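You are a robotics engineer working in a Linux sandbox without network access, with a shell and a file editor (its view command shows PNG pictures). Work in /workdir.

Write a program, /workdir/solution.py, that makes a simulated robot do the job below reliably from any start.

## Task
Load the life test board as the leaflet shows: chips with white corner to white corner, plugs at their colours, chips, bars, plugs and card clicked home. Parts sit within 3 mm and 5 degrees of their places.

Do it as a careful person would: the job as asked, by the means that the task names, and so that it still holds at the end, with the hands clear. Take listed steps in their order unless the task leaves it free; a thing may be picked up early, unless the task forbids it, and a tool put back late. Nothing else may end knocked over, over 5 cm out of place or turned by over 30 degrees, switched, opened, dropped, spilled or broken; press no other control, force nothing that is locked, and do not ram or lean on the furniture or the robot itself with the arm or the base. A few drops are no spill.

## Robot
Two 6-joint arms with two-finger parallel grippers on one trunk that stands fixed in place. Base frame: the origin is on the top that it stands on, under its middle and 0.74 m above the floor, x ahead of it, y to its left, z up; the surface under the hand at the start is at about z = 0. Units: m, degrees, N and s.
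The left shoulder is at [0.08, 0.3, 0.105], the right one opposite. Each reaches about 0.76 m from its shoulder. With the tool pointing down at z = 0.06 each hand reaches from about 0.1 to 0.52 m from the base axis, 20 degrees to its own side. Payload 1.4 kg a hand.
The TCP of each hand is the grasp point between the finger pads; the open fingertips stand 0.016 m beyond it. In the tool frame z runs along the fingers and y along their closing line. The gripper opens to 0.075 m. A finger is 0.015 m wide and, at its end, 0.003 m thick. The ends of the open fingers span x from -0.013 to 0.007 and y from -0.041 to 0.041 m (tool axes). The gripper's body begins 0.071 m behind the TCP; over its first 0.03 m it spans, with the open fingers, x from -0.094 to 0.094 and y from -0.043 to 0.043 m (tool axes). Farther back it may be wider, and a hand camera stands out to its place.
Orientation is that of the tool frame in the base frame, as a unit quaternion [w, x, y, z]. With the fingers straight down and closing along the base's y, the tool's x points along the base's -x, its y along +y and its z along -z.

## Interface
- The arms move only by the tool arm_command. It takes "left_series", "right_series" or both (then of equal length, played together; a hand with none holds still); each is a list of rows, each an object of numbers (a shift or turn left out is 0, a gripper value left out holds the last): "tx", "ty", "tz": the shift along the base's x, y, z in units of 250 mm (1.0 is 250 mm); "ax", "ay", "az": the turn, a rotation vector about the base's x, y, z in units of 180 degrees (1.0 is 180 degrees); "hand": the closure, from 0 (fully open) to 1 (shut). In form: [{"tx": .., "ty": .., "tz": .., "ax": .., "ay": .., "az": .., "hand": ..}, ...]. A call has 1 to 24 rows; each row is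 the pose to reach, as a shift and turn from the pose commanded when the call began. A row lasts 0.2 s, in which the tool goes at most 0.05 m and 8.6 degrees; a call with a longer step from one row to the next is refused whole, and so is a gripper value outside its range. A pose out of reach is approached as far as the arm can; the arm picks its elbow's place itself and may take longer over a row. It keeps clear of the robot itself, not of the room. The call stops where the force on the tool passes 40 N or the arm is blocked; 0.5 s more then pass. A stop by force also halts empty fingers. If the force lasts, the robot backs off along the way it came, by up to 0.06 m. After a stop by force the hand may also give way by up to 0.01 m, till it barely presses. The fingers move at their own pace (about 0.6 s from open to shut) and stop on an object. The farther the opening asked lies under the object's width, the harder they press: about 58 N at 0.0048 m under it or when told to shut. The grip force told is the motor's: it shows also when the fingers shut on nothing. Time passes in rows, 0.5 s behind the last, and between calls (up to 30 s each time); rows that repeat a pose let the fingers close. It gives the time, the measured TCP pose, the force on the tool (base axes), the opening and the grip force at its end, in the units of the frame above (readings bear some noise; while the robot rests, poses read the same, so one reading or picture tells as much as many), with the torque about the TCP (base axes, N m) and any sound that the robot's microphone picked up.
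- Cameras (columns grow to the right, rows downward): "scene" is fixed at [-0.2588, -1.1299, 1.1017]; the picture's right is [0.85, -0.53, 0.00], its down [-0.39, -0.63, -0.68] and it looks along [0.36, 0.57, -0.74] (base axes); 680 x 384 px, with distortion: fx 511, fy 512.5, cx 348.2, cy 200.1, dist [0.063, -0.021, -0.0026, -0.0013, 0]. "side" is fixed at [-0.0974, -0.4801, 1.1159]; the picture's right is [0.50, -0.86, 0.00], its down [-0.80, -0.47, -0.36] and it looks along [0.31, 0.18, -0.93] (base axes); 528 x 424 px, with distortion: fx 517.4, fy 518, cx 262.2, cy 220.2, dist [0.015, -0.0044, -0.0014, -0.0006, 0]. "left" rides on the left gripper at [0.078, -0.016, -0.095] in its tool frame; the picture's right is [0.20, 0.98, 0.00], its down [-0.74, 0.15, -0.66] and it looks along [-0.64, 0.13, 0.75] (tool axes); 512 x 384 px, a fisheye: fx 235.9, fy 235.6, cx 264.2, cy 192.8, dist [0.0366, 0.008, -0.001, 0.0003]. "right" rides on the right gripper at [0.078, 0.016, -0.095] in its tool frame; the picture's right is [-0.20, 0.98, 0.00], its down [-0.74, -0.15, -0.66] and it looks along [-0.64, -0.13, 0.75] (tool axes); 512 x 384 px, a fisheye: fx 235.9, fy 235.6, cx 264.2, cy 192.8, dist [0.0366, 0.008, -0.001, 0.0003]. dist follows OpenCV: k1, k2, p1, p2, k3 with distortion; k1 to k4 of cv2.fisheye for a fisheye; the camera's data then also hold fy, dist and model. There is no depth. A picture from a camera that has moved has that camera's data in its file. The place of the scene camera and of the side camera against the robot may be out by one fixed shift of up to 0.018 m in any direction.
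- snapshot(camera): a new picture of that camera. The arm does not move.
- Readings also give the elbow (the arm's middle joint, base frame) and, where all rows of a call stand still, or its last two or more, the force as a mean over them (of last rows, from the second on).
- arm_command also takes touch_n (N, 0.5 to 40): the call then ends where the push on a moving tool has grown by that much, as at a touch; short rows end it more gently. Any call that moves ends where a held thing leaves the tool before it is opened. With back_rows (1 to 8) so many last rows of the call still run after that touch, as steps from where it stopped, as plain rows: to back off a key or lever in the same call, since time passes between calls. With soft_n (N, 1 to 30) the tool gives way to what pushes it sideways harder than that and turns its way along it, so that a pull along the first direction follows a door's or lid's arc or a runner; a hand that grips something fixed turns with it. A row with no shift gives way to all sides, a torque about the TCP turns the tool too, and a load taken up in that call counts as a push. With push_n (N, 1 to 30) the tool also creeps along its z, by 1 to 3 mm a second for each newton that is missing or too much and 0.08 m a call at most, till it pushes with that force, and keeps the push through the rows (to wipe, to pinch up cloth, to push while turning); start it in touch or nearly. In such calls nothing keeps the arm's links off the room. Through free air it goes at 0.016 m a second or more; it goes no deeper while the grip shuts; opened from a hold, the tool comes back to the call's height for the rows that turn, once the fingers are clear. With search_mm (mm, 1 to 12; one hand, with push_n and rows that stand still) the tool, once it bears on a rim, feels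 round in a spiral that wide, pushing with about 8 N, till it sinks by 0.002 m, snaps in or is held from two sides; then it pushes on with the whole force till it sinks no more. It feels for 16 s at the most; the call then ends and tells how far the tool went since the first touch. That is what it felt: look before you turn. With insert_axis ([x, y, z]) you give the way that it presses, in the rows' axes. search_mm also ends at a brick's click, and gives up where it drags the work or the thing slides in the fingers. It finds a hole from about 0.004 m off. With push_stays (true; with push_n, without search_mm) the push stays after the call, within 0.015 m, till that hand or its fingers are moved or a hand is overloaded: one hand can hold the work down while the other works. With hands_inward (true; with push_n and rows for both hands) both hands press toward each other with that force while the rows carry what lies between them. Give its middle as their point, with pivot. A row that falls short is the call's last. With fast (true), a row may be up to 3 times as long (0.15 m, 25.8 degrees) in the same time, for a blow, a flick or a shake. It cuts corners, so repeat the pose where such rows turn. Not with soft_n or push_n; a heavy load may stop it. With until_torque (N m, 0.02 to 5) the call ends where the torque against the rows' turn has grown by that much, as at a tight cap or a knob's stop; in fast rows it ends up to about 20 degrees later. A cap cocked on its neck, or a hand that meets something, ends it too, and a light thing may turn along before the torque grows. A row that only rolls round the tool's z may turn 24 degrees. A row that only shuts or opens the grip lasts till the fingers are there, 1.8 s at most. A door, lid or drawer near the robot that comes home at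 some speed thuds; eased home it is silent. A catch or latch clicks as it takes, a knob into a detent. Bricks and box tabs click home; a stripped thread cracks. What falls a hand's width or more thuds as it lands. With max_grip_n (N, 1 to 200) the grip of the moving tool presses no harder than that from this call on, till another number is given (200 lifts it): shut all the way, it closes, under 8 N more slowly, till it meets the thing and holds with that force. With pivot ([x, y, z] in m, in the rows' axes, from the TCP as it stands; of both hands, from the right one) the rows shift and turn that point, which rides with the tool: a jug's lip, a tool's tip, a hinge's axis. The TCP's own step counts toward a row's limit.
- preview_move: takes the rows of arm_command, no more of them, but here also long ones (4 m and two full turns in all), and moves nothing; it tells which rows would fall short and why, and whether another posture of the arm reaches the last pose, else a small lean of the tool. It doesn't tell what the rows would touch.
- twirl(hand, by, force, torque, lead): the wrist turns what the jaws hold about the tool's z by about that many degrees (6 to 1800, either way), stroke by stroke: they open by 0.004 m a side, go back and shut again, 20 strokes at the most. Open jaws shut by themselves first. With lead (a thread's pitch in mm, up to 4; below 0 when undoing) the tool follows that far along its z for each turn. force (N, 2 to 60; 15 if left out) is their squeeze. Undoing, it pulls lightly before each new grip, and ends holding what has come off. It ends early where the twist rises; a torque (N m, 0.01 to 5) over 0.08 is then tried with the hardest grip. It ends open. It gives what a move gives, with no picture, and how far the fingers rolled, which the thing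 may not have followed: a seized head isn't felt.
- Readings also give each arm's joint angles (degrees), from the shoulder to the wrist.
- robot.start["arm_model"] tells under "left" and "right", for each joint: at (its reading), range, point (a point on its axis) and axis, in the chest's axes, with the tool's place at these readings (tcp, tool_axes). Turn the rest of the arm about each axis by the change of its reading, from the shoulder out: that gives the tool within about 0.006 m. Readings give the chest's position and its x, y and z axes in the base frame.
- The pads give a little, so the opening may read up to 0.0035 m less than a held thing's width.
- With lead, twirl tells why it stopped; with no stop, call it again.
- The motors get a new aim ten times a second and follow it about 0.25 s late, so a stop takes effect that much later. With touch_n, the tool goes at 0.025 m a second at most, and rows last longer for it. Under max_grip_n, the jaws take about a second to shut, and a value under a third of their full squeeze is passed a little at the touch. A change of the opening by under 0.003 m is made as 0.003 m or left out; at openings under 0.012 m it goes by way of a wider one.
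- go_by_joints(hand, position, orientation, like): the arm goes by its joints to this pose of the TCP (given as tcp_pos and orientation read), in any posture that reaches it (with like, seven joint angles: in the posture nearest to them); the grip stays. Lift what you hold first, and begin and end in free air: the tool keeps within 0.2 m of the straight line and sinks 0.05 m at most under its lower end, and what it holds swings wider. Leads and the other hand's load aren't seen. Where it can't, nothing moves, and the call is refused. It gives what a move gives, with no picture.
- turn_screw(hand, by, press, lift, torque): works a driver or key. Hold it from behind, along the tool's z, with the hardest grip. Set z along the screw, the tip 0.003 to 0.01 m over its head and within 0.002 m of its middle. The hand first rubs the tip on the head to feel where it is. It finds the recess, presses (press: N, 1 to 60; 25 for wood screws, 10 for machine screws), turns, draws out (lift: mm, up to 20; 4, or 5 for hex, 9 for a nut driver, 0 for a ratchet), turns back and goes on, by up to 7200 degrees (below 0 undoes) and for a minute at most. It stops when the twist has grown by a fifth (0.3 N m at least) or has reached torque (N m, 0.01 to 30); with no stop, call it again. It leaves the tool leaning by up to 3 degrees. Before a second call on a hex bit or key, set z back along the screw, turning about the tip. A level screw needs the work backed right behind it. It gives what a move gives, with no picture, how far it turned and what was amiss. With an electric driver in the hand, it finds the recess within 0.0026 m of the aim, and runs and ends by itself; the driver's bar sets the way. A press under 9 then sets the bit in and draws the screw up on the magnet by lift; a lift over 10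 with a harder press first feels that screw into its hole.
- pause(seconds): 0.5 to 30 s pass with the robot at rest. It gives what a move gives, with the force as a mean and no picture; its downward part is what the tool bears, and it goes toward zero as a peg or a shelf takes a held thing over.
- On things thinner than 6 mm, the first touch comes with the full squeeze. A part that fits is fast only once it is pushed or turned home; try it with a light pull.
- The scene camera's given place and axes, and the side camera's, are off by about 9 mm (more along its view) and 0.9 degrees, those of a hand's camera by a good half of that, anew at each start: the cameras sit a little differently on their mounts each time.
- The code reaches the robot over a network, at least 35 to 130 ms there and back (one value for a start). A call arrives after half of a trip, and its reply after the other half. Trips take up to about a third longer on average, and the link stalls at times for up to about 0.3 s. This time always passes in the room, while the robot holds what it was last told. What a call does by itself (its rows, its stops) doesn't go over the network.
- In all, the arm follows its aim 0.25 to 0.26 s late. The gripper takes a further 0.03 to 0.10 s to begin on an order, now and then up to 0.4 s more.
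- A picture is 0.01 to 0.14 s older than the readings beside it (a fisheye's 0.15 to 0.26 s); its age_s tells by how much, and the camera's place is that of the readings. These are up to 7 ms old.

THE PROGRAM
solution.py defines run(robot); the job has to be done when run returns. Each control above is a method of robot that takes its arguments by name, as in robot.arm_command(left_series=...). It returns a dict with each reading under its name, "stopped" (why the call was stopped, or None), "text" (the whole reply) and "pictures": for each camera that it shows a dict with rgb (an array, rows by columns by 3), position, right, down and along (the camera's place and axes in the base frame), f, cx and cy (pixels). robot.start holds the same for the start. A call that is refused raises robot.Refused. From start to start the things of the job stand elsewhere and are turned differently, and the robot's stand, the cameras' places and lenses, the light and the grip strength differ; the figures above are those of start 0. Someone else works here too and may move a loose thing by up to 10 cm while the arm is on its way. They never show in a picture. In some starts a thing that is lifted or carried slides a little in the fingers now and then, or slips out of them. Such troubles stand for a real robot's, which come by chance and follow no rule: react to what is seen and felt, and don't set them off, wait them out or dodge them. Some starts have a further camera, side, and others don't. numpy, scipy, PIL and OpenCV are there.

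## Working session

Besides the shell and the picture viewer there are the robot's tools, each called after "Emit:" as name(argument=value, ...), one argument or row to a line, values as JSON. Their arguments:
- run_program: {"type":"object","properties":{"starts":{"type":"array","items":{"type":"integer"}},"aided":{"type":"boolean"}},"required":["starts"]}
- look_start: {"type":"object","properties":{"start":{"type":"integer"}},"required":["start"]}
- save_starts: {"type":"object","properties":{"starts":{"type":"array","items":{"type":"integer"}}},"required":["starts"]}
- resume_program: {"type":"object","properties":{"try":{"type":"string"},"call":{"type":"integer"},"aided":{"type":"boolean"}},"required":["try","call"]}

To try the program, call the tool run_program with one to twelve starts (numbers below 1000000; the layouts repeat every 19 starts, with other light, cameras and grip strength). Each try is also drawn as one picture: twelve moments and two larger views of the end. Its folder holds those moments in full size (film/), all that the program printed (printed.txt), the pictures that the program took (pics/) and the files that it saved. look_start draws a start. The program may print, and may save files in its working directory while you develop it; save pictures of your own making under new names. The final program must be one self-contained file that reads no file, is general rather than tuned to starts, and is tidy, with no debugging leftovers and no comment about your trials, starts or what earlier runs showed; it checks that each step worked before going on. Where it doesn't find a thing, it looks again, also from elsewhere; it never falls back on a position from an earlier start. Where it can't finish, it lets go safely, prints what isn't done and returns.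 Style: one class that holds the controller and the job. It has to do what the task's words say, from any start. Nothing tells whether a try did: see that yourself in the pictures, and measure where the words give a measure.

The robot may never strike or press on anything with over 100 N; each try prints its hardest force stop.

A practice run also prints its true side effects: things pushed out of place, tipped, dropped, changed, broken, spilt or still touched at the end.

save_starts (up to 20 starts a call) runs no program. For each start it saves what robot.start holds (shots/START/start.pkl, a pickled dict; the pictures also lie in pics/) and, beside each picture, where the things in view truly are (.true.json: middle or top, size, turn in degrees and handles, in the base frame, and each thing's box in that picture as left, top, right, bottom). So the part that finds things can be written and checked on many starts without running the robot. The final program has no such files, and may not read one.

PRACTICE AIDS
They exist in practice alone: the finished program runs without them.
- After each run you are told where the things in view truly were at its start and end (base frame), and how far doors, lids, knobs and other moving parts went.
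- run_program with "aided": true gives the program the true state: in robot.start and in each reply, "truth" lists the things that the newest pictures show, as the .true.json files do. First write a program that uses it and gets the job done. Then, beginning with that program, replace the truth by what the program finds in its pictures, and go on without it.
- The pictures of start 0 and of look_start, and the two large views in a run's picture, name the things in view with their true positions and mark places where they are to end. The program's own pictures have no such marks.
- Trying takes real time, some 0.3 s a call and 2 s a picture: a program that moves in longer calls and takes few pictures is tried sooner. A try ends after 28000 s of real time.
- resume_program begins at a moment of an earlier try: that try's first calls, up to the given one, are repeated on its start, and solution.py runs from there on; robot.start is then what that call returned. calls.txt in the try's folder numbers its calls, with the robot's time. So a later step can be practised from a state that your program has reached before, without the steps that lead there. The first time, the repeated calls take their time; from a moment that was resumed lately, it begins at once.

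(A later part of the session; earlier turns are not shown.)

```bash
cd /workdir && cat src/f_arm.py src/g_map.py src/m_control.py
```

```text
# ---------------------------------------------------------------- the arms

SHOULDERS = {"left": np.array([0.06, 0.3, 0.105]), "right": np.array([0.06, -0.3, 0.105])}
JOINT_RANGE = np.array([[-146, -88, 2, -88, 2, -118], [146, 118, 175, 88, 178, 118]])
JOINT_FRICTION = np.array([0.2, 0.45, 0.38, 0.4, 0.38, 0.32])   # how far a moving joint trails its aim
# How an arm differs from its readings: six joint offsets, four sags, the foot's shift (mm) and the foot's tilt.
USUAL_TERMS = np.array([0, 0, 0, 0, 0, 0, 0.5, 0, 0.5, 0, 0, 0, -2, 0, -0.8])
TERM_SPREADS = np.array([1, 0.6, 0.6, 2.5, 1.5, 3.5, 0.4, 0.2, 0.4, 0.4, 15, 15, 5, 0.4, 0.4])
UPPER_ARM, FOREARM, FOREARM_RISE, WRIST_DROP = 0.264, 0.245, 0.06, 0.074
JOINT_STIFFNESS = np.array([80, 80, 80, 10, 10, 10]) * DEG      # N m for a degree
JOINT_LEVERS = np.array([1, 1, 1, 0.6, 0.5, 0.4])               # how much a joint moves the hand
TRAVEL_HEIGHT = 0.155
DOWN = turn("y", 180)
FLANGE = DOWN @ shift(0.044, 0, 0.1663)


def links(side, angles):
    """The frames of the elbow, the wrist and the tool."""
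    q = np.moveaxis(np.asarray(angles), -1, 0)
    shoulder = shift(*SHOULDERS[side]) @ turn("z", q[0]) @ shift(0.02) @ turn("y", q[1])
    elbow = shoulder @ shift(0, 0, UPPER_ARM) @ turn("y", q[2] - 90)
    wrist = elbow @ shift(FOREARM, 0, FOREARM_RISE) @ turn("y", q[3] - 90)
    return elbow, wrist, wrist @ shift(0, 0, -WRIST_DROP) @ turn("x", 90 - q[4]) @ turn("z", -q[5]) @ FLANGE


def tool_at(side, angles):
    return links(side, angles)[2]


def angles_for(side, tool):
    """The joint angles that give a pose of the tool, and how far the elbow stays from being stretched."""
    flange = shift(*-SHOULDERS[side]) @ tool @ inverse(FLANGE)
    swing = np.arctan2(flange[..., 1, 3], flange[..., 0, 3]) / DEG
    m = turn("z", -swing) @ flange
    pitch = np.arctan2(m[..., 0, 2], m[..., 2, 2])
    out, up = m[..., 0, 3] + WRIST_DROP * np.sin(pitch) - 0.02, m[..., 2, 3] + WRIST_DROP * np.cos(pitch)
    lower = np.hypot(FOREARM, FOREARM_RISE)
    bend = np.arccos(np.clip((out ** 2 + up ** 2 - UPPER_ARM ** 2 - lower ** 2) / (2 * UPPER_ARM * lower), -1, 1))
    lift = (np.arctan2(out, up) - np.arctan2(lower * np.sin(bend), UPPER_ARM + lower * np.cos(bend))) / DEG
    elbow = (bend + np.arctan2(FOREARM_RISE, FOREARM)) / DEG
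    angles = np.stack([swing, lift, elbow, pitch / DEG + 180 - lift - elbow,
                       90 + np.arcsin(np.clip(m[..., 1, 2], -1, 1)) / DEG,
                       -np.arctan2(m[..., 1, 0], m[..., 1, 1]) / DEG], -1)
    return angles, (bend / DEG - 14) / 2


def jacobian(side, angles, point=np.eye(4)):
    """Shift and turn in the base's axes of a point that rides with the tool, for a degree of each joint."""
    here = tool_at(side, angles) @ point
    moved = tool_at(side, angles + 0.01 * np.eye(6)) @ point
    turns = Rotation.from_matrix(moved[:, :3, :3] @ here[:3, :3].T).as_rotvec()
    return np.c_[moved[:, :3, 3] - here[:3, 3], turns].T / 0.01


def joint_errors(terms, angles):
    """True minus read joint angles: an offset for each joint, and the sag of four joints under the arm's weight."""
    q = np.moveaxis(angles, -1, 0) * DEG
    pitch, forearm = q[1] + q[2] + q[3] - np.pi, np.sin(q[1] + q[2])
    loads = np.stack([np.sin(q[1]) + 0.6 * forearm - 1, forearm - 1, -np.sin(pitch), -np.cos(q[4])], -1)
    errors = np.zeros(np.shape(angles)) + terms[:6]
    errors[..., 1:5] += terms[6:10] * loads
    return errors


def footing(arm):
    """How an arm's foot is shifted and tilted against the readings' frame."""
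    shoulder, terms = SHOULDERS[arm.side], arm.terms
    return shift(*shoulder + terms[10:13] * MM) @ turn("x", terms[13]) @ turn("y", terms[14]) @ shift(*-shoulder)


def true_tool(arm, motors):
    return footing(arm) @ tool_at(arm.side, motors + joint_errors(arm.terms, motors))


def motors_for(arm, tool):
    """The motors' angles that truly give a pose of the tool, and how far they stay from their limits."""
    angles, stretch = angles_for(arm.side, inverse(footing(arm)) @ tool)
    motors = angles - joint_errors(arm.terms, angles - joint_errors(arm.terms, angles))
    return motors, np.minimum(np.minimum(motors - JOINT_RANGE[0], JOINT_RANGE[1] - motors).min(-1), stretch)


def hand_pose(position, yaw, pitch=0.0):
    """A tool pose: fingers down and camera behind them at no yaw; with pitch the fingers point ahead."""
    return pose(position=position) @ turn("z", yaw) @ turn("y", -np.asarray(pitch)) @ DOWN


def lookout(arm, swing, radius, roll=0):
    """A posture at a bearing and a distance from an arm's foot that looks over the table from above everything on it."""
    point = (shift(*SHOULDERS[arm.side][:2], TRAVEL_HEIGHT) @ turn("z", swing) @ shift(radius))[..., :3, 3]
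    return np.clip(motors_for(arm, hand_pose(point, swing - roll))[0], JOINT_RANGE[0] + 4, JOINT_RANGE[1] - 4)


# ---------------------------------------------------------------- what stands in the way

CELL, MAP_CORNER, MAP_SIZE = 2 * MM, np.array([-0.4, -1.0]), (620, 1000)
FREE, UNSEEN, HOLDER, STRAY = 1, 0, -1, -2      # what is known of a cell of the table
HOLDER_TOP = 12 * MM
MAST = [disc(0, 0, 104, 0, 60, "dark", 16), disc(0, 0, 72, 0, 100, "dark"),
        *(box(-105 - 10 * step, 0, 260 - 20 * step, 46, 0, 150 + 48 * step, "dark") for step in range(12))]
LEAFLET_STEPS = [box(0, 10 * step, 436, 208 - 20 * step, 0, 28 * (step + 1), "paper") for step in range(10)]
HAND_BULK = np.float32(skin([box(-42, 0, 110, 88, -110, -66, "dark"), box(-87, 0, 20, 88, -66, -56, "dark"),
                             disc(-44, 0, 80, -270, -110, "dark"), box(40, 0, 64, 50, -110, -80, "dark"),
                             box(83, 0, 24, 56, -125, -101, "dark")], 24))
FOREARM_BULK = np.float32([[x, 0, 10] for x in range(40, 250, 40)]) * MM
HAND_CAMERA = np.array([78, 0, -95]) * MM
WRIST_BULK = np.float32([[-60, 0, -30], [0, 0, -30], [45, 0, -106], [75, 0, -106], [105, 0, -106]]) * MM


@lru_cache(maxsize=None)
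def finger_skin(opening, spacing=5):
    """Points on both fingers, with their hollow backs filled in."""
    backs = [loft(*([(x, sign * (opening / 2 + y), z) for x in span for y in sides]
                    for z, span, sides in ((16, (-5.2, 0), (0, 3)), (-60, (-90, -50), (3.4, 26.8)))), "dark") for sign in (1, -1)]
    return np.float32(skin(finger_solids(1, opening) + finger_solids(-1, opening) + backs, spacing))


def cells(points):
    index = ((points[..., :2] - np.float32(MAP_CORNER)) / CELL).astype(np.int32)
    return np.clip(index[..., 0], 0, MAP_SIZE[0] - 1), np.clip(index[..., 1], 0, MAP_SIZE[1] - 1)


@lru_cache(maxsize=None)
def cell_points():
    x, y = np.meshgrid(*(MAP_CORNER[k] + CELL * (np.arange(MAP_SIZE[k]) + 0.5) for k in (0, 1)), indexing="ij")
    return np.float32(np.stack([x, y, 0 * x], -1))


def paint_cells(grid, points, value):
    """Fills the cells under the hull of points."""
    cv2.fillConvexPoly(grid, cv2.convexHull(np.c_[cells(points)[::-1]]), float(value))
    return grid


def height_maps(ground, lumps):
    """The height of things over each cell, widened by 2, 6, 14, 30 and 50 mm. Each lump is the corners of a solid."""
    heights = np.float32(ground < UNSEEN) * np.float32(HOLDER_TOP)
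    for corners in sorted(lumps, key=lambda corners: corners[:, 2].max()):
        paint_cells(heights, corners, corners[:, 2].max())
    widened = []
    for step in range(25):
        heights = cv2.dilate(heights, cv2.getStructuringElement(cv2.MORPH_CROSS if step % 2 else cv2.MORPH_RECT, (3, 3)))
        widened.append(heights)
    return Record(tight=widened[0], near=widened[2], wide=widened[6], far=widened[14], remote=widened[24])


def clearance(tools, points, heights):
    """For each pose of a stack, how high the lowest of the points stays over the things under it."""
    least = np.zeros(len(tools))
    for first in range(0, len(tools), 2000):
        moved = apply(np.float32(tools[first:first + 2000]), points)
        least[first:first + 2000] = (moved[..., 2] - heights[cells(moved)]).min(-1)
    return least


def arm_lumps(arm, motors):
    """An idle arm as columns."""
    elbow, wrist, tool = links(arm.side, motors)
    shoulder, post = SHOULDERS[arm.side], disc(0, 0, 90, 0, 45, "dark").corners
    joints = [*np.linspace(shoulder, elbow[:3, 3], 5), wrist[:3, 3], apply(wrist, WRIST_BULK[-1]) + (0, 0, 0.03)]
    return [np.r_[post + a, post + b] for a, b in zip(joints, joints[1:])] + [
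        disc(0, 0, 100, 0, 45, "dark").corners + shoulder, apply(tool, np.r_[HAND_BULK, finger_skin(75)])]


def self_room(arm, motors):
    """About how far the hand stays from the zone ahead of its own upper arm that the robot keeps it out of."""
    room, bent = np.ones(len(motors)), motors[:, 2] > 95
    elbow, _, tool = links(arm.side, motors[bent])
    upper_arm = elbow @ turn("y", 90 - motors[bent, 2]) @ shift(0.059, 0, -UPPER_ARM - 0.088)
    x, y, z = apply(np.float32(inverse(upper_arm) @ tool), np.r_[HAND_BULK, finger_skin(40, 12)]).T
    room[bent] = np.sqrt(x.clip(0) ** 2 + y ** 2 + z.clip(None, 0) ** 2).min(0) - 0.012
    for barred in arm.barred:
        room[np.linalg.norm((motors - barred) * JOINT_LEVERS, axis=1) < 4] = -1
    return room


def body_room(arm, motors, tools, hand_map, wrist_map):
    """How far the hand's body, the wrist and the forearm stay over all things."""
    elbows, wrists, _ = footing(arm) @ np.array(links(arm.side, motors))
    return np.min([clearance(tools, HAND_BULK, hand_map), clearance(wrists, WRIST_BULK, wrist_map),
                   clearance(elbows, FOREARM_BULK, wrist_map)], axis=0)


def work_costs(arm, tools, openings, maps, strict=1.0, own_room=8 * MM, roomy=False):
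    """What it costs to come down to poses of the tool and work there; infinite where the arm can't."""
    openings, costs = np.broadcast_to(openings, tools.shape[:-2]), np.full(tools.shape[:-2], np.inf)
    able = (tools[..., 2, 2] < -0.45 - 0.1 * strict) & (np.linalg.norm(tools[..., :3, 3] - SHOULDERS[arm.side], axis=-1) < 0.74)
    motors, spare = motors_for(arm, tools[able])
    spare = np.minimum(spare, motors_for(arm, shift(z=0.035) @ tools[able])[1] + 1)
    kept = spare > 0.5 + 1.5 * strict
    able[able] = kept
    tools, openings, motors, spare = tools[able], openings[able], motors[kept], spare[kept]
    room, own = body_room(arm, motors, tools, maps.wide, maps.far), self_room(arm, motors)
    clear, tight = own > own_room, room < MM
    clear[tight] &= body_room(arm, motors[tight], tools[tight], maps.near, maps.wide) > MM * strict
    for opening in np.unique(openings):
        chosen = (openings == opening) & clear
        fingers, heights = (finger_skin(round(opening), 20), maps.wide) if roomy else (finger_skin(round(opening)), maps.tight)
        clear[chosen] = clearance(tools[chosen], fingers, heights) > MM * strict
    tilt = np.arccos(-tools[:, 2, 2].clip(-1, 1)) / DEG
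    price = (tilt / 30) ** 2 + (tilt / 50) ** 8 + 4 / spare + (motors[:, 5] / 150) ** 2
    price += 8 * MM / np.maximum(room, MM) + 16 * MM / np.maximum(own, 2 * MM) - np.minimum(own, 0) / MM / 2
    price[clear] += (3 if roomy else 0.7) * (body_room(arm, motors[clear], tools[clear], maps.far, maps.remote) < 0)
    costs[able] = np.where(clear, price, np.inf)
    return costs


def way_cost(arm, start, end, reach, maps):
    """The price of passing near things on a straight move of the joints. `reach` are the fingers' and load's points.

    An arm that starts too close to something may move away from it.
    """
    motors = np.linspace(start, end, int(np.abs(end - start).max() / 1.5) + 2)
    tools, own = true_tool(arm, motors), self_room(arm, motors)
    close = np.minimum(body_room(arm, motors, tools, maps.tight, maps.wide), own + 10 * MM) < -2 * MM
    if clearance(tools, reach, maps.tight).min() < -2 * MM or close[close.argmin():].any():
        return np.inf
    room = np.min([clearance(tools, reach, maps.wide), body_room(arm, motors, tools, maps.wide, maps.far), own], axis=0)
    far = np.minimum(clearance(tools, reach, maps.far), body_room(arm, motors, tools, maps.far, maps.remote))
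    return (100 * close + 0.5 * np.clip(20 - room / MM, 0, 40) + 0.05 * np.clip(15 - far / MM, 0, 40)).sum()


def route(arm, start, goal, reach, maps):
    """The postures to pass on the cheapest way to a goal, or None. Straight up from either end is always allowed."""
    ends, lifts = true_tool(arm, np.array([start, goal])), shift(z=np.array([0.02, 0.04, 0.07, 0.1]))[:, None]
    level = hand_pose(ends[:, :3, 3], np.arctan2(-ends[:, 0, 1], ends[:, 1, 1]) / DEG)
    halfway = np.array([between(end, flat, 0.5) for end, flat in zip(ends, level)])
    ring = lookout(arm, *combinations(np.arange(-140, 141, 20), (0.12, 0.2, 0.3), (start[5], goal[5], 0)))
    tools = np.concatenate([ends, *lifts @ ends, *lifts @ halfway, *lifts @ level, true_tool(arm, ring)])
    nodes, spare = motors_for(arm, tools)
    nodes[:2], usable = (start, goal), clearance(tools, np.r_[reach, HAND_BULK], maps.wide) > 0
    usable[:10] = True
    usable[2:] &= spare[2:] > 1
    costs = np.linalg.norm((nodes[:, None] - nodes) * JOINT_LEVERS, axis=-1) + 5
    costs[~usable] = costs[:, ~usable] = np.inf
    checked = np.zeros(costs.shape, bool)
    while True:
        before, path = dijkstra(costs.T, indices=1, return_predecessors=True)[1], [0]
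        while path[-1] > 1 or len(path) == 1:
            path.append(before[path[-1]])
        if path[-1] < 0:
            return None
        unchecked = [(i, j) for i, j in zip(path, path[1:]) if not checked[i, j]]
        if not unchecked:
            return nodes[path[1:]]
        for i, j in unchecked:
            price = way_cost(arm, nodes[i], nodes[j], reach, maps)
            costs[i, j] += min(price, 100) if abs(i - j) == 2 and i + j < 18 else price
            checked[i, j] = True


PICK_GAP, RELEASE_GAP = 18, 8       # millimetres by which the fingers stand wider than the part


def pick_poses(part):
    """The poses, openings and prices to take a part with: square on, or askew so that the fingers turn it.

    A camera that comes low over the table tells the part's distance poorly.
    """
    skews, gaps = np.array([0, 0, 15, -15, 30, -30, 45, -45])[:, None], np.array([PICK_GAP] + [10] * 7)[:, None]
    tools = part.place @ part.kind.grips
    tips = pose(position=apply(tools, np.array([MM, 0, 0.016])))
    openings = (part.kind.widths + 15 * np.abs(np.sin(skews * DEG))) / np.cos(skews * DEG) + gaps
    prices = part.kind.prices + (PICK_GAP - gaps) / 8 + np.abs(skews) / 4 + np.where(openings > 75, np.inf, 0)
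    prices += 3 * np.clip(1 - apply(tools, HAND_CAMERA)[:, 2] / 0.07, 0, 1)
    return tips @ turn("z", skews) @ inverse(tips) @ tools, openings.clip(0, 75).round(), prices


# ---------------------------------------------------------------- the controller and the job

REGRIP_PRICE = 4
STUDY_TURNS = ((25, 50), (0, 30), (-25, -50), (0, -30))     # of the last two joints


class Trouble(Exception):
    """A step did not work as it should."""


class BoardLoader:
    def __init__(self, robot):
        self.robot, self.reading = robot, robot.start
        self.arms = [Record(side=side, terms=USUAL_TERMS.copy(), mount=None, aim=None, bias=np.zeros(6), held=None,
                            parking=None, friction=JOINT_FRICTION, barred=[])
                     for side in SHOULDERS]
        for arm in self.arms:
            arm.first = self.motors(arm)
        self.board = self.leaflet = self.last_arm = self.work = None
        self.sightings, self.parts, self.labels = [], [], np.zeros((3, 3))
        self.setbacks = 0
        self.chance = np.random.default_rng(0)
        self.ground = np.zeros(MAP_SIZE, np.int8)

    # ------------------------------------------------------------ readings and commands

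    def read_tool(self, arm):
        w, x, y, z = self.reading[arm.side + "_orientation"]
        return pose(Rotation.from_quat([x, y, z, w]).as_matrix(), self.reading[arm.side + "_tcp_pos"])

    def motors(self, arm):
        """The joint readings, sharpened by the finer reading of the tool's position."""
        tool = self.read_tool(arm)
        angles = np.delete(self.reading[arm.side + "_joint angles"], 2)
        if arm.side == "left":
            angles = angles * (-1, 1, 1, 1, -1, -1) + (0, 0, 0, 0, 180, 0)
        angles = (2 * angles + angles_for(arm.side, tool)[0]) / 3
        slope = jacobian(arm.side, angles)[:3]
        gap = tool[:3, 3] - tool_at(arm.side, angles)[:3, 3]
        return angles + slope.T @ np.linalg.solve(slope @ slope.T + np.eye(3) * (3 * MM) ** 2, gap)

    def tool(self, arm):
        return true_tool(arm, self.motors(arm))

    def opening(self, arm):
        return self.reading[arm.side + "_width"] / MM

    @staticmethod
    def series(arm, aims, opening):
        """The rows that take the motors' aim through the given joint angles."""
        start, tools = tool_at(arm.side, arm.aim), tool_at(arm.side, np.array(aims))
        moves = np.c_[(tools[:, :3, 3] - start[:3, 3]) / 0.25,
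                      Rotation.from_matrix(tools[:, :3, :3] @ start[:3, :3].T).as_rotvec() / np.pi]
        grip = {} if opening is None else {"hand": float(np.clip(1 - opening / 75, 0, 1))}
        return {arm.side + "_series": [dict(zip(("tx", "ty", "tz", "ax", "ay", "az"), move), **grip) for move in moves.tolist()]}

    def send(self, arm, aims, opening=None, stride=0.035):
        """Runs the motors' aim through the given joint angles, at most `stride` in a row."""
        steps = []
        for before, after in zip([arm.aim, *aims], aims):
            fine = tool_at(arm.side, np.linspace(before, after, 9))
            lengths, turns = apart(fine[:-1], fine[1:])
            count = int(8 * max(lengths.max() / stride, turns.max() / 7.5)) + 1
            steps += list(np.linspace(before, after, count + 1)[1:])
        for first in range(0, len(steps), 24):
            batch = steps[first:first + 24]
            self.reading, arm.aim = self.robot.arm_command(**self.series(arm, batch, opening)), batch[-1]
            sounds = re.findall("snap|click|pop", self.reading.get("heard", ""))
            if sounds and self.work:
                self.work.fast = sounds[-1] != "pop"
            short = re.search(r"out of reach\D*(\d+)(.*)", self.reading["text"])
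            if short and "robot's body" in short[2]:
                arm.barred.append(batch[int(short[1]) - 1])
            if short or self.reading["stopped"]:
                self.reset_aim(arm)
                raise Trouble("a pose is out of reach" if short else "the move was stopped")

    def allowed(self, arm, tool, opening):
        """Asks the robot whether it lets the hand come to a pose near the arm's own foot, and a little nearer."""
        inward = unit((SHOULDERS[arm.side] - tool[:3, 3]) * (1, 1, 0))
        near = motors_for(arm, shift(*np.outer((-0.07, 0, 0.004), inward)[:, :2].T, (0.04, 0.02, 0)) @ tool)[0]
        ends = [arm.aim, lookout(arm, arm.aim[0], 0.2), lookout(arm, near[0, 0], 0.2), *near]
        aims = np.concatenate([np.linspace(a, b, count + 1)[1:] for a, b, count in zip(ends, ends[1:], (4, 9, 4, 4, 2))])
        text = self.robot.preview_move(**self.series(arm, aims, opening))["text"]
        return not re.search(rf"short[^(]*\b({len(aims) - 1}|{len(aims)})\b", text)

    def reset_aim(self, arm):
        """Makes the commanded pose known, where the arm stands."""
        arm.aim = self.motors(arm)
        tool = tool_at(arm.side, arm.aim + arm.bias)
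        x, y, z, w = Rotation.from_matrix(tool[:3, :3]).as_quat().tolist()
        with suppress(self.robot.Refused):
            self.reading = self.robot.go_by_joints(hand=arm.side, position=tool[:3, 3].tolist(), orientation=[w, x, y, z])
            arm.aim = arm.aim + arm.bias

    def set_fingers(self, arm, opening):
        self.send(arm, [arm.aim], opening)

    # ------------------------------------------------------------ moving

    def glide(self, arm, goal, step=0.008, free=True):
        """Goes straight to a pose of the tool, allowing for the joints' friction and sag. In `free` air it learns both."""
        here, before = self.tool(arm), self.motors(arm)
        distance, angle = apart(here, goal)
        count = int(max(distance / step, angle / 3)) + 1
        motors = motors_for(arm, between(here, goal, np.arange(1, count + 1) / count))[0]
        ways = np.clip((motors - before) / 0.12, -1, 1)
        self.send(arm, motors + arm.bias + arm.friction * ways)
        if free:
            miss = np.clip(motors[-1] - self.motors(arm), -0.6, 0.6)
            arm.bias = arm.bias + 0.5 * miss
            arm.friction = np.clip(arm.friction + 0.12 * miss * ways[-1], 0.05, 0.9)

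    def lower(self, arm, goal, *heights):
        """Comes down over a pose in stages, of which each one makes up for the miss of the last."""
        for height in heights:
            self.glide(arm, shift(z=height * MM) @ goal)

    def settle(self, arm, goal):
        """Goes down past a pose till the hand is held up, and takes the weight off again."""
        for depth in (3, 6, 9, 12):
            aim = shift(z=-depth * MM) @ goal
            self.glide(arm, aim, 0.003, free=False)
            if (self.tool(arm) - aim)[2, 3] > 3.5 * MM:
                break
        self.glide(arm, self.tool(arm), free=False)

    @staticmethod
    def over(arm, tool, height):
        """A pose raised by a height, or by as much of it as the arm allows."""
        tools = shift(z=height * np.array([1, 0.8, 0.6, 0.4, 0.2])) @ tool
        return tools[np.argmax(motors_for(arm, tools)[1] > 0.5)]

    def rise(self, arm, height=0.035):
        self.glide(arm, self.over(arm, self.tool(arm), height), free=False)

    def travel(self, arm, goal):
        """Goes round whatever stands in the way to a posture."""
        reach = finger_skin(round(self.opening(arm)))
        if arm.held:
            reach = np.r_[reach, apply(inverse(arm.held.grip), arm.held.kind.skin)]
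        path = route(arm, self.motors(arm), goal, reach, self.maps(arm, arm.held, parked=False))
        if path is None:
            raise Trouble("no clear way")
        self.send(arm, path + arm.bias)

    def park(self, arm):
        if np.abs(self.motors(arm) - arm.parking).max() > 5:
            self.travel(arm, arm.parking)

    def go_to(self, arm, tool, height, opening=None):
        """Parks the other arm and travels to a height over a pose of the tool, with the fingers no wider than need be."""
        self.park(self.arms[arm is self.arms[0]])
        if opening is not None and opening < self.opening(arm) - 3:
            self.set_fingers(arm, opening)
        self.travel(arm, motors_for(arm, self.over(arm, tool, height))[0])
        if opening is not None and opening > self.opening(arm) + 1:
            self.set_fingers(arm, opening)

    def push(self, arm, tool, point, force):
        """Bears down with a force through a point, without letting the soft joints tilt the tool."""
        motors = motors_for(arm, tool)[0]
        torques = -force * jacobian(arm.side, motors, shift(*apply(inverse(tool), point)))[2] / DEG
        self.send(arm, [motors + arm.bias + torques / JOINT_STIFFNESS], stride=0.004)
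```

```bash
cd /workdir && cat src/n_see.py src/o_plan.py
```

```text
    # ------------------------------------------------------------ seeing

    def find_mount(self, arm, picture):
        """Finds where a hand's camera sits from the fingers in its picture."""
        given = inverse(self.read_tool(arm)) @ camera_place(picture)
        fingers = fit(make_view(picture, camera_place(picture)), hand_shape(round(self.opening(arm))), inverse(given),
                      spread(5, 0.5), reaches=(20, 15, 10, 8, 6, 4, 3, 3, 2, 2, 1.5))
        arm.mount = inverse(fingers.place) if fingers.matched > 0.5 else given

    def view_of(self, picture, arm=None):
        """A picture made ready, with the fingers masked."""
        view = make_view(picture, self.tool(arm) @ arm.mount if arm else camera_place(picture))
        view.arm, view.motors = arm, arm and self.motors(arm)
        view.blockers = [(hand_shape(round(self.opening(arm))), inverse(arm.mount))] if arm else []
        view.open = view.usable * ~outline_mask(view, view.blockers, 2)
        return view

    @staticmethod
    def load_in(view):
        """The part in the fingers, as a scene in the camera's frame."""
        part = view.arm and view.arm.held
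        return [(part.kind.shape, inverse(part.grip @ view.arm.mount))] if part else []

    def look(self, arm):
        self.reading = self.robot.pause(seconds=0.5)
        return self.view_of(self.robot.snapshot(camera=arm.side)["pictures"][arm.side], arm)

    def loaded(self, board):
        """The parts that sit on the board, as a scene."""
        return [(part.kind.shape, board @ part.seat) for part in self.parts if part.seat is not None]

    def sight_board(self, view, rough=False):
        """Fits the board in a hand's picture and keeps that for the calibration. Gives its pose as seen, or None."""
        place = find_large([view], "board", places_round(self.board, 0.04, 8))[0] if rough else self.board
        place, reaches = inverse(view.place) @ place, (10, 8, 6, 4, 3, 2, 2, 1.5)
        found = fit(view, BOARD, place, spread(10, 2), self.loaded(place) + self.load_in(view), reaches)
        if found.count < 80 or found.matched < 0.55:
            return None
        doubt = 4 * np.linalg.inv(found.information + np.diag(spread(100, 30) ** -2)) + np.diag(spread(0.8, 0.2) ** 2)
        self.sightings.append(Record(arm=view.arm, motors=view.motors, place=view.arm.mount @ found.place,
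                                     weight=np.linalg.cholesky(np.linalg.inv(doubt)).T))
        x, y = combinations(np.linspace(-10, 10, 5), (-2, 0, 2))
        pixels = project(view, apply(found.place @ shift(np.array(STATIONS) * MM), np.c_[x, y + LABEL_Y, 0 * x + PCB] * MM))
        if not self.loaded(place) + self.load_in(view):
            self.labels += [sample(view.shares[PAINT_CODES[kind.paint]] * view.open, pixels).mean(1) for kind in PLUGS]
        return view.place @ found.place

    def calibrate(self, views=()):
        """Fits the board's place and the arms' errors to the sightings of the board, and corrects views by them."""
        start, groups = self.board, []
        for arm in self.arms:
            own = [s for s in self.sightings if s.arm is arm]
            own = own[:10] + own[10:][-30:]
            groups.append([np.array([getattr(s, key) for s in own]) for key in ("motors", "place", "weight")])

        def misfits(values):
            self.board, errors = start @ shift(*values[:2] * MM) @ turn("z", values[2]), [values[:3] / 30]
            for arm, terms, (motors, places, weights) in zip(self.arms, values[3:].reshape(2, -1), groups):
                arm.terms = terms
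                at_first = (true_tool(arm, arm.first) - tool_at(arm.side, arm.first))[:3, 3]
                errors += [(terms - USUAL_TERMS) / TERM_SPREADS, at_first / (3 * MM)]
                if len(motors):
                    gaps = to_twist(inverse(true_tool(arm, motors) @ places) @ self.board)
                    errors.append((weights @ gaps[..., None]).ravel())
            return np.concatenate(errors)

        guess = np.concatenate([np.zeros(3)] + [arm.terms for arm in self.arms])
        misfits(least_squares(misfits, guess, loss="soft_l1", f_scale=2, max_nfev=25).x)
        for part in self.parts:
            if part.seat is not None:
                part.place = self.board @ part.seat
        for view in views:
            if view.arm:
                view.place = true_tool(view.arm, view.motors) @ view.arm.mount

    def things_in(self, view, kind=None):
        """The board, the leaflet and the parts, but for the loose ones of a kind, as a scene in the camera's frame."""
        things = [(BOARD, self.board), (LEAFLET, self.leaflet)]
        things += [(part.kind.shape, part.place) for part in self.others(kind)]
        return [(body, inverse(view.place) @ place) for body, place in things if place is not None] + self.load_in(view)

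    def loose(self, kind):
        return [part for part in self.parts if part.kind is kind and part.seat is None]

    def others(self, kind):
        return [part for part in self.parts if part.kind is not kind or part.seat is not None]

    def take_stock(self, views, kind):
        """Looks for the loose parts of a kind, the nearest patches of its paint first."""
        parts = [part for part in self.loose(kind) if not any(in_plain_sight(view, part) for view in views)]
        wanted, patches = len(self.free_seats(kind)), [(blob, view) for view in views for blob in blobs(view, kind)]
        for blob, view in sorted(patches, key=lambda patch: patch[0].distance):
            sure = [(kind.shape, inverse(view.place) @ part.place) for part in parts if part.score > SURE]
            depth = cast(self.things_in(view, kind) + sure, rays_of(view, blob.pixel + NEIGHBOURS)).depth.min()
            found = len(sure) < wanted and depth > blob.distance + 0.015 and find_part(view, kind, blob, kind.rests)
            if found and found.score > DOUBTFUL:
                score = found.score - max(0, blob.distance - 0.3) / 3
                parts.append(Record(kind=kind, place=found.place, score=score, seat=None))
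        kept = []
        for part in sorted(parts, key=lambda part: -part.score):
            if all(np.linalg.norm(middle_of(part) - middle_of(other)) > 0.025 for other in kept):
                kept.append(part)
        self.parts = self.others(kind) + kept[:wanted]

    def map_ground(self, view, strays=False):
        """Marks the cells that a hand's picture shows as bare table, as a dark holder or, for now, as a stray part."""
        low, high = np.sort(np.array(cells(view.place[:3, 3] + np.array([[-0.42], [0.42]]))).T, axis=0)
        window = np.s_[low[0]:high[0], low[1]:high[1]]
        points = cell_points()[window] + np.float32([0, 0, 9 * MM]) * np.float32([0, 1])[:, None, None, None]
        steep = unit(points - np.float32(view.place[:3, 3]))[..., 2] < -0.55
        pixels = project(view, apply(np.float32(inverse(view.place)), points))
        unknown = view.open * ~outline_mask(view, self.things_in(view), 3)
        self.ground[self.ground == STRAY] = UNSEEN
        for mark, paints in ((STRAY, {kind.paint for kind in KINDS if strays}), (HOLDER, ["dark"])):
            share = view.shares[[PAINT_CODES[paint] for paint in paints]].sum(0) * unknown
            taken = (steep & (sample(share, pixels) > 0.5)).all(0)
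            self.ground[window][cv2.morphologyEx(np.uint8(taken), cv2.MORPH_OPEN, np.ones((5, 5))) > 0] = mark
        self.ground[window][(steep & (sample(view.shares[PAINT_CODES["table"]] * view.open, pixels) > 0.6)).any(0)] = FREE

    def fixed_views(self):
        names = [name for name in self.robot.start["pictures"] if name not in SHOULDERS]
        return [self.view_of(self.robot.snapshot(camera=name)["pictures"][name]) for name in names]

    def find_leaflet(self, views, places):
        facing = unit(apply(inverse(places), self.board[:3, 3]))[:, 1] < -0.6
        place, score = find_large(views, "leaflet", places[facing])
        self.leaflet = place if score > 0.1 else self.leaflet

    def first_look(self):
        """Finds the board and the leaflet roughly, and draws both hands back to where they can swing freely."""
        pictures = dict(self.robot.start["pictures"])
        for arm in self.arms:
            self.find_mount(arm, pictures[arm.side])
        views = [self.view_of(pictures.pop(arm.side), arm) for arm in self.arms] + [*map(self.view_of, pictures.values())]
        self.board = find_large(views, "board", table_places())[0]
        self.find_leaflet(views, table_places())
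        for arm in self.arms:
            self.reset_aim(arm)
            arm.parking = lookout(arm, arm.aim[0], 0.19)
            self.send(arm, [arm.parking])

    def first_clear(self, arm, postures):
        """The first of some postures that keeps well clear of all things, or None."""
        maps, tools = self.maps(arm, parked=False), true_tool(arm, postures)
        room = np.minimum(body_room(arm, postures, tools, maps.far, maps.far), clearance(tools, finger_skin(75), maps.far))
        return next(iter(postures[room > 0]), None)

    def tour(self, arm, stops):
        """Pictures from a row of stops, of which each is a choice of postures."""
        views = []
        self.set_fingers(arm, 75)
        for postures in stops:
            motors = self.first_clear(arm, postures)
            if motors is not None:
                with suppress(Trouble):
                    self.travel(arm, motors)
                    views.append(self.look(arm))
        return views

    def sweep(self, arm, radius):
        """Pictures of the board with the wrist turned this way and that, and then from all round an arm's foot."""
        x, y = self.board[:2, 3] - SHOULDERS[arm.side][:2]
        radii = np.clip(np.hypot(x, y) - 0.1, 0.19, 0.35) - np.array([0, 0.05, 0.1])
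        stops = [lookout(arm, np.arctan2(y, x) / DEG, radii) + (0, 0, 0, 0, lean, roll) for lean, roll in STUDY_TURNS]
        swings = np.arange(-100, 100, 32) * np.sign(SHOULDERS[arm.side][1])
        views = self.tour(arm, stops + [lookout(arm, swing, radius - np.array([0, 0.03])) for swing in swings])
        parking = self.first_clear(arm, lookout(arm, self.motors(arm)[0], np.array([0.35, 0.31, 0.26])))
        arm.parking = self.motors(arm) if parking is None else parking
        return views

    def survey(self, radius=0.19):
        """Looks all round, calibrates the arms by the board, lists the loose parts and finds where to park."""
        views = [view for arm in self.arms for view in self.sweep(arm, radius)]
        known = list(self.sightings)
        for rough in (True, False):
            self.sightings = list(known)
            for view in views:
                self.sight_board(view, rough)
            self.calibrate(views)
        if self.leaflet is not None:
            self.find_leaflet(views, places_round(self.leaflet, 0.04, 8))
        distant = self.fixed_views()
        for kind in KINDS:
            self.take_stock(views + distant, kind)
        for view in views:
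            self.map_ground(view)
        self.work_area = np.array([*apply(self.board, BOARD.corners), *SHOULDERS.values(), *map(middle_of, self.parts)])

    # ------------------------------------------------------------ planning

    def lumps(self, moving=None):
        """The solids of everything on the table but the arms and a part that is about to be moved."""
        groups = [(MAST, np.eye(4)), (BOARD.solids, self.board), (LEAFLET_STEPS, self.leaflet)]
        groups += [(part.kind.shape.solids, part.place) for part in self.parts if part is not moving]
        return [apply(place, solid.corners) for solids, place in groups if place is not None for solid in solids]

    def maps(self, arm, moving=None, parked=True):
        """What stands in an arm's way, with the other arm parked or where it is."""
        other = self.arms[arm is self.arms[0]]
        idle = arm_lumps(other, other.parking if parked else self.motors(other))
        return height_maps(self.ground, self.lumps(moving) + idle)

    def free_places(self, part):
        """Poses for a part on bare table, well inside the area that the job's things stand on."""
        heights = height_maps(self.ground, self.lumps(part)).tight
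        bare = paint_cells(np.zeros(MAP_SIZE, np.uint8), self.work_area, 1) & (self.ground == FREE) & (heights == 0)
        room = cv2.distanceTransform(bare, cv2.DIST_L2, 5) * CELL
        x, y = combinations(np.arange(0.05, 0.55, 0.035), np.arange(-0.7, 0.7, 0.035))
        spots = np.c_[x, y][room[cells(np.c_[x, y])] > np.abs(part.kind.skin[:, :2]).max() + 0.022]
        rests = np.array([rest for rest in part.kind.rests if apply(rest, part.kind.skin)[:, 2].min() < MM]).reshape(-1, 4, 4)
        spots = spots[np.argsort(np.linalg.norm(spots - self.board[:2, 3], axis=1))[:70]]
        yaws = turn("z", np.arange(0, 360, 30))
        return (shift(*spots.T)[:, None, None] @ yaws[:, None] @ rests).reshape(-1, 4, 4)

    def free_seats(self, kind):
        taken = [part.seat[:3, 3] for part in self.parts if part.kind is kind and part.seat is not None]
        seats = kind.seats
        if kind.name.endswith("plug"):
            seats = [seats[linear_sum_assignment(-self.labels)[1][[plug.name for plug in PLUGS].index(kind.name)]]]
        return [seat for seat in seats if all(np.linalg.norm(seat[:3, 3] - other) > 0.01 for other in taken)]

    def prices(self, part, maps, tools, openings, roomy=False):
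        """For each arm, the costs of poses of the tool. If none is safely possible, the robot is asked about the best."""
        strict = [0.3 if arm.held is part else 1 for arm in self.arms]
        prices = np.array([work_costs(arm, tools, openings, *its, roomy=roomy) for arm, *its in zip(self.arms, maps, strict)])
        if not roomy and np.isinf(prices).all():
            daring = np.array([work_costs(arm, tools, openings, *its, -12 * MM) for arm, *its in zip(self.arms, maps, strict)])
            for index in zip(*np.unravel_index(np.argsort(daring, None)[:min(40, np.isfinite(daring).sum())], daring.shape)):
                if self.allowed(self.arms[index[0]], tools[index[1:]], np.broadcast_to(openings, daring.shape)[index]):
                    prices[index] = daring[index]
        return prices + self.setbacks * self.chance.random(prices.shape)

    def plan(self, part):
        """The next move of a loose or held part: the arm, the grip, and a seat or a place to regrip it at."""
        kind, maps = part.kind, [self.maps(arm, part) for arm in self.arms]
        tools, widths, held = kind.grips, kind.widths, [arm.held is part for arm in self.arms]
        seats = (np.array(self.free_seats(kind))[:, None] @ kind.twins).reshape(-1, 4, 4)
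        goals = self.board @ shift(z=kind.entry) @ seats[:, None]
        seated = 2 * self.prices(part, maps, goals @ tools, widths + RELEASE_GAP)
        if any(held):
            direct = 2 * self.prices(part, maps, goals @ part.grip, part.width + RELEASE_GAP)
            seated = np.concatenate([seated, direct + (np.inf if part.failures > 1 else 0)], -1)
            tools, widths, starts = np.r_[tools, [part.grip]], np.r_[widths, part.width], None
            picks = np.full((2, 1, len(tools)), np.inf)
            picks[held, 0, -1] = 0
        else:
            starts, openings, extras = pick_poses(part)
            variants = self.prices(part, maps, starts, openings) + extras
            picks = variants.min(1, keepdims=True)
        onward, spots = seated, self.free_places(part) if (picks + seated).min() > REGRIP_PRICE else []
        if len(spots):
            holds = self.prices(part, maps, np.float32(spots[:, None]) @ np.float32(tools), widths + PICK_GAP, roomy=True)
            detours = REGRIP_PRICE + 2 * np.linalg.norm(spots[:, :3, 3] - (part.place + self.board)[:3, 3] / 2, axis=1)
            for _ in range(2):
                ways = (holds + onward.min(1, keepdims=True))[..., :len(kind.grips)] + kind.prices
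                onward = np.concatenate([seated, holds + (ways.min((0, 2)) + detours)[:, None]], 1)
        total = picks + onward
        side, goal, grip = np.unravel_index(total.argmin(), total.shape)
        move = Record(price=total.min(), arm=self.arms[side], grip=tools[grip], width=widths[grip],
                      seat=seats[goal] if goal < len(seats) else None,
                      place=self.board @ seats[goal] if goal < len(seats) else spots[goal - len(seats)])
        if starts is not None:
            variant = variants[side, :, grip].argmin()
            move.start, move.opening = inverse(part.place) @ starts[variant, grip], openings[variant, grip]
        return move
```

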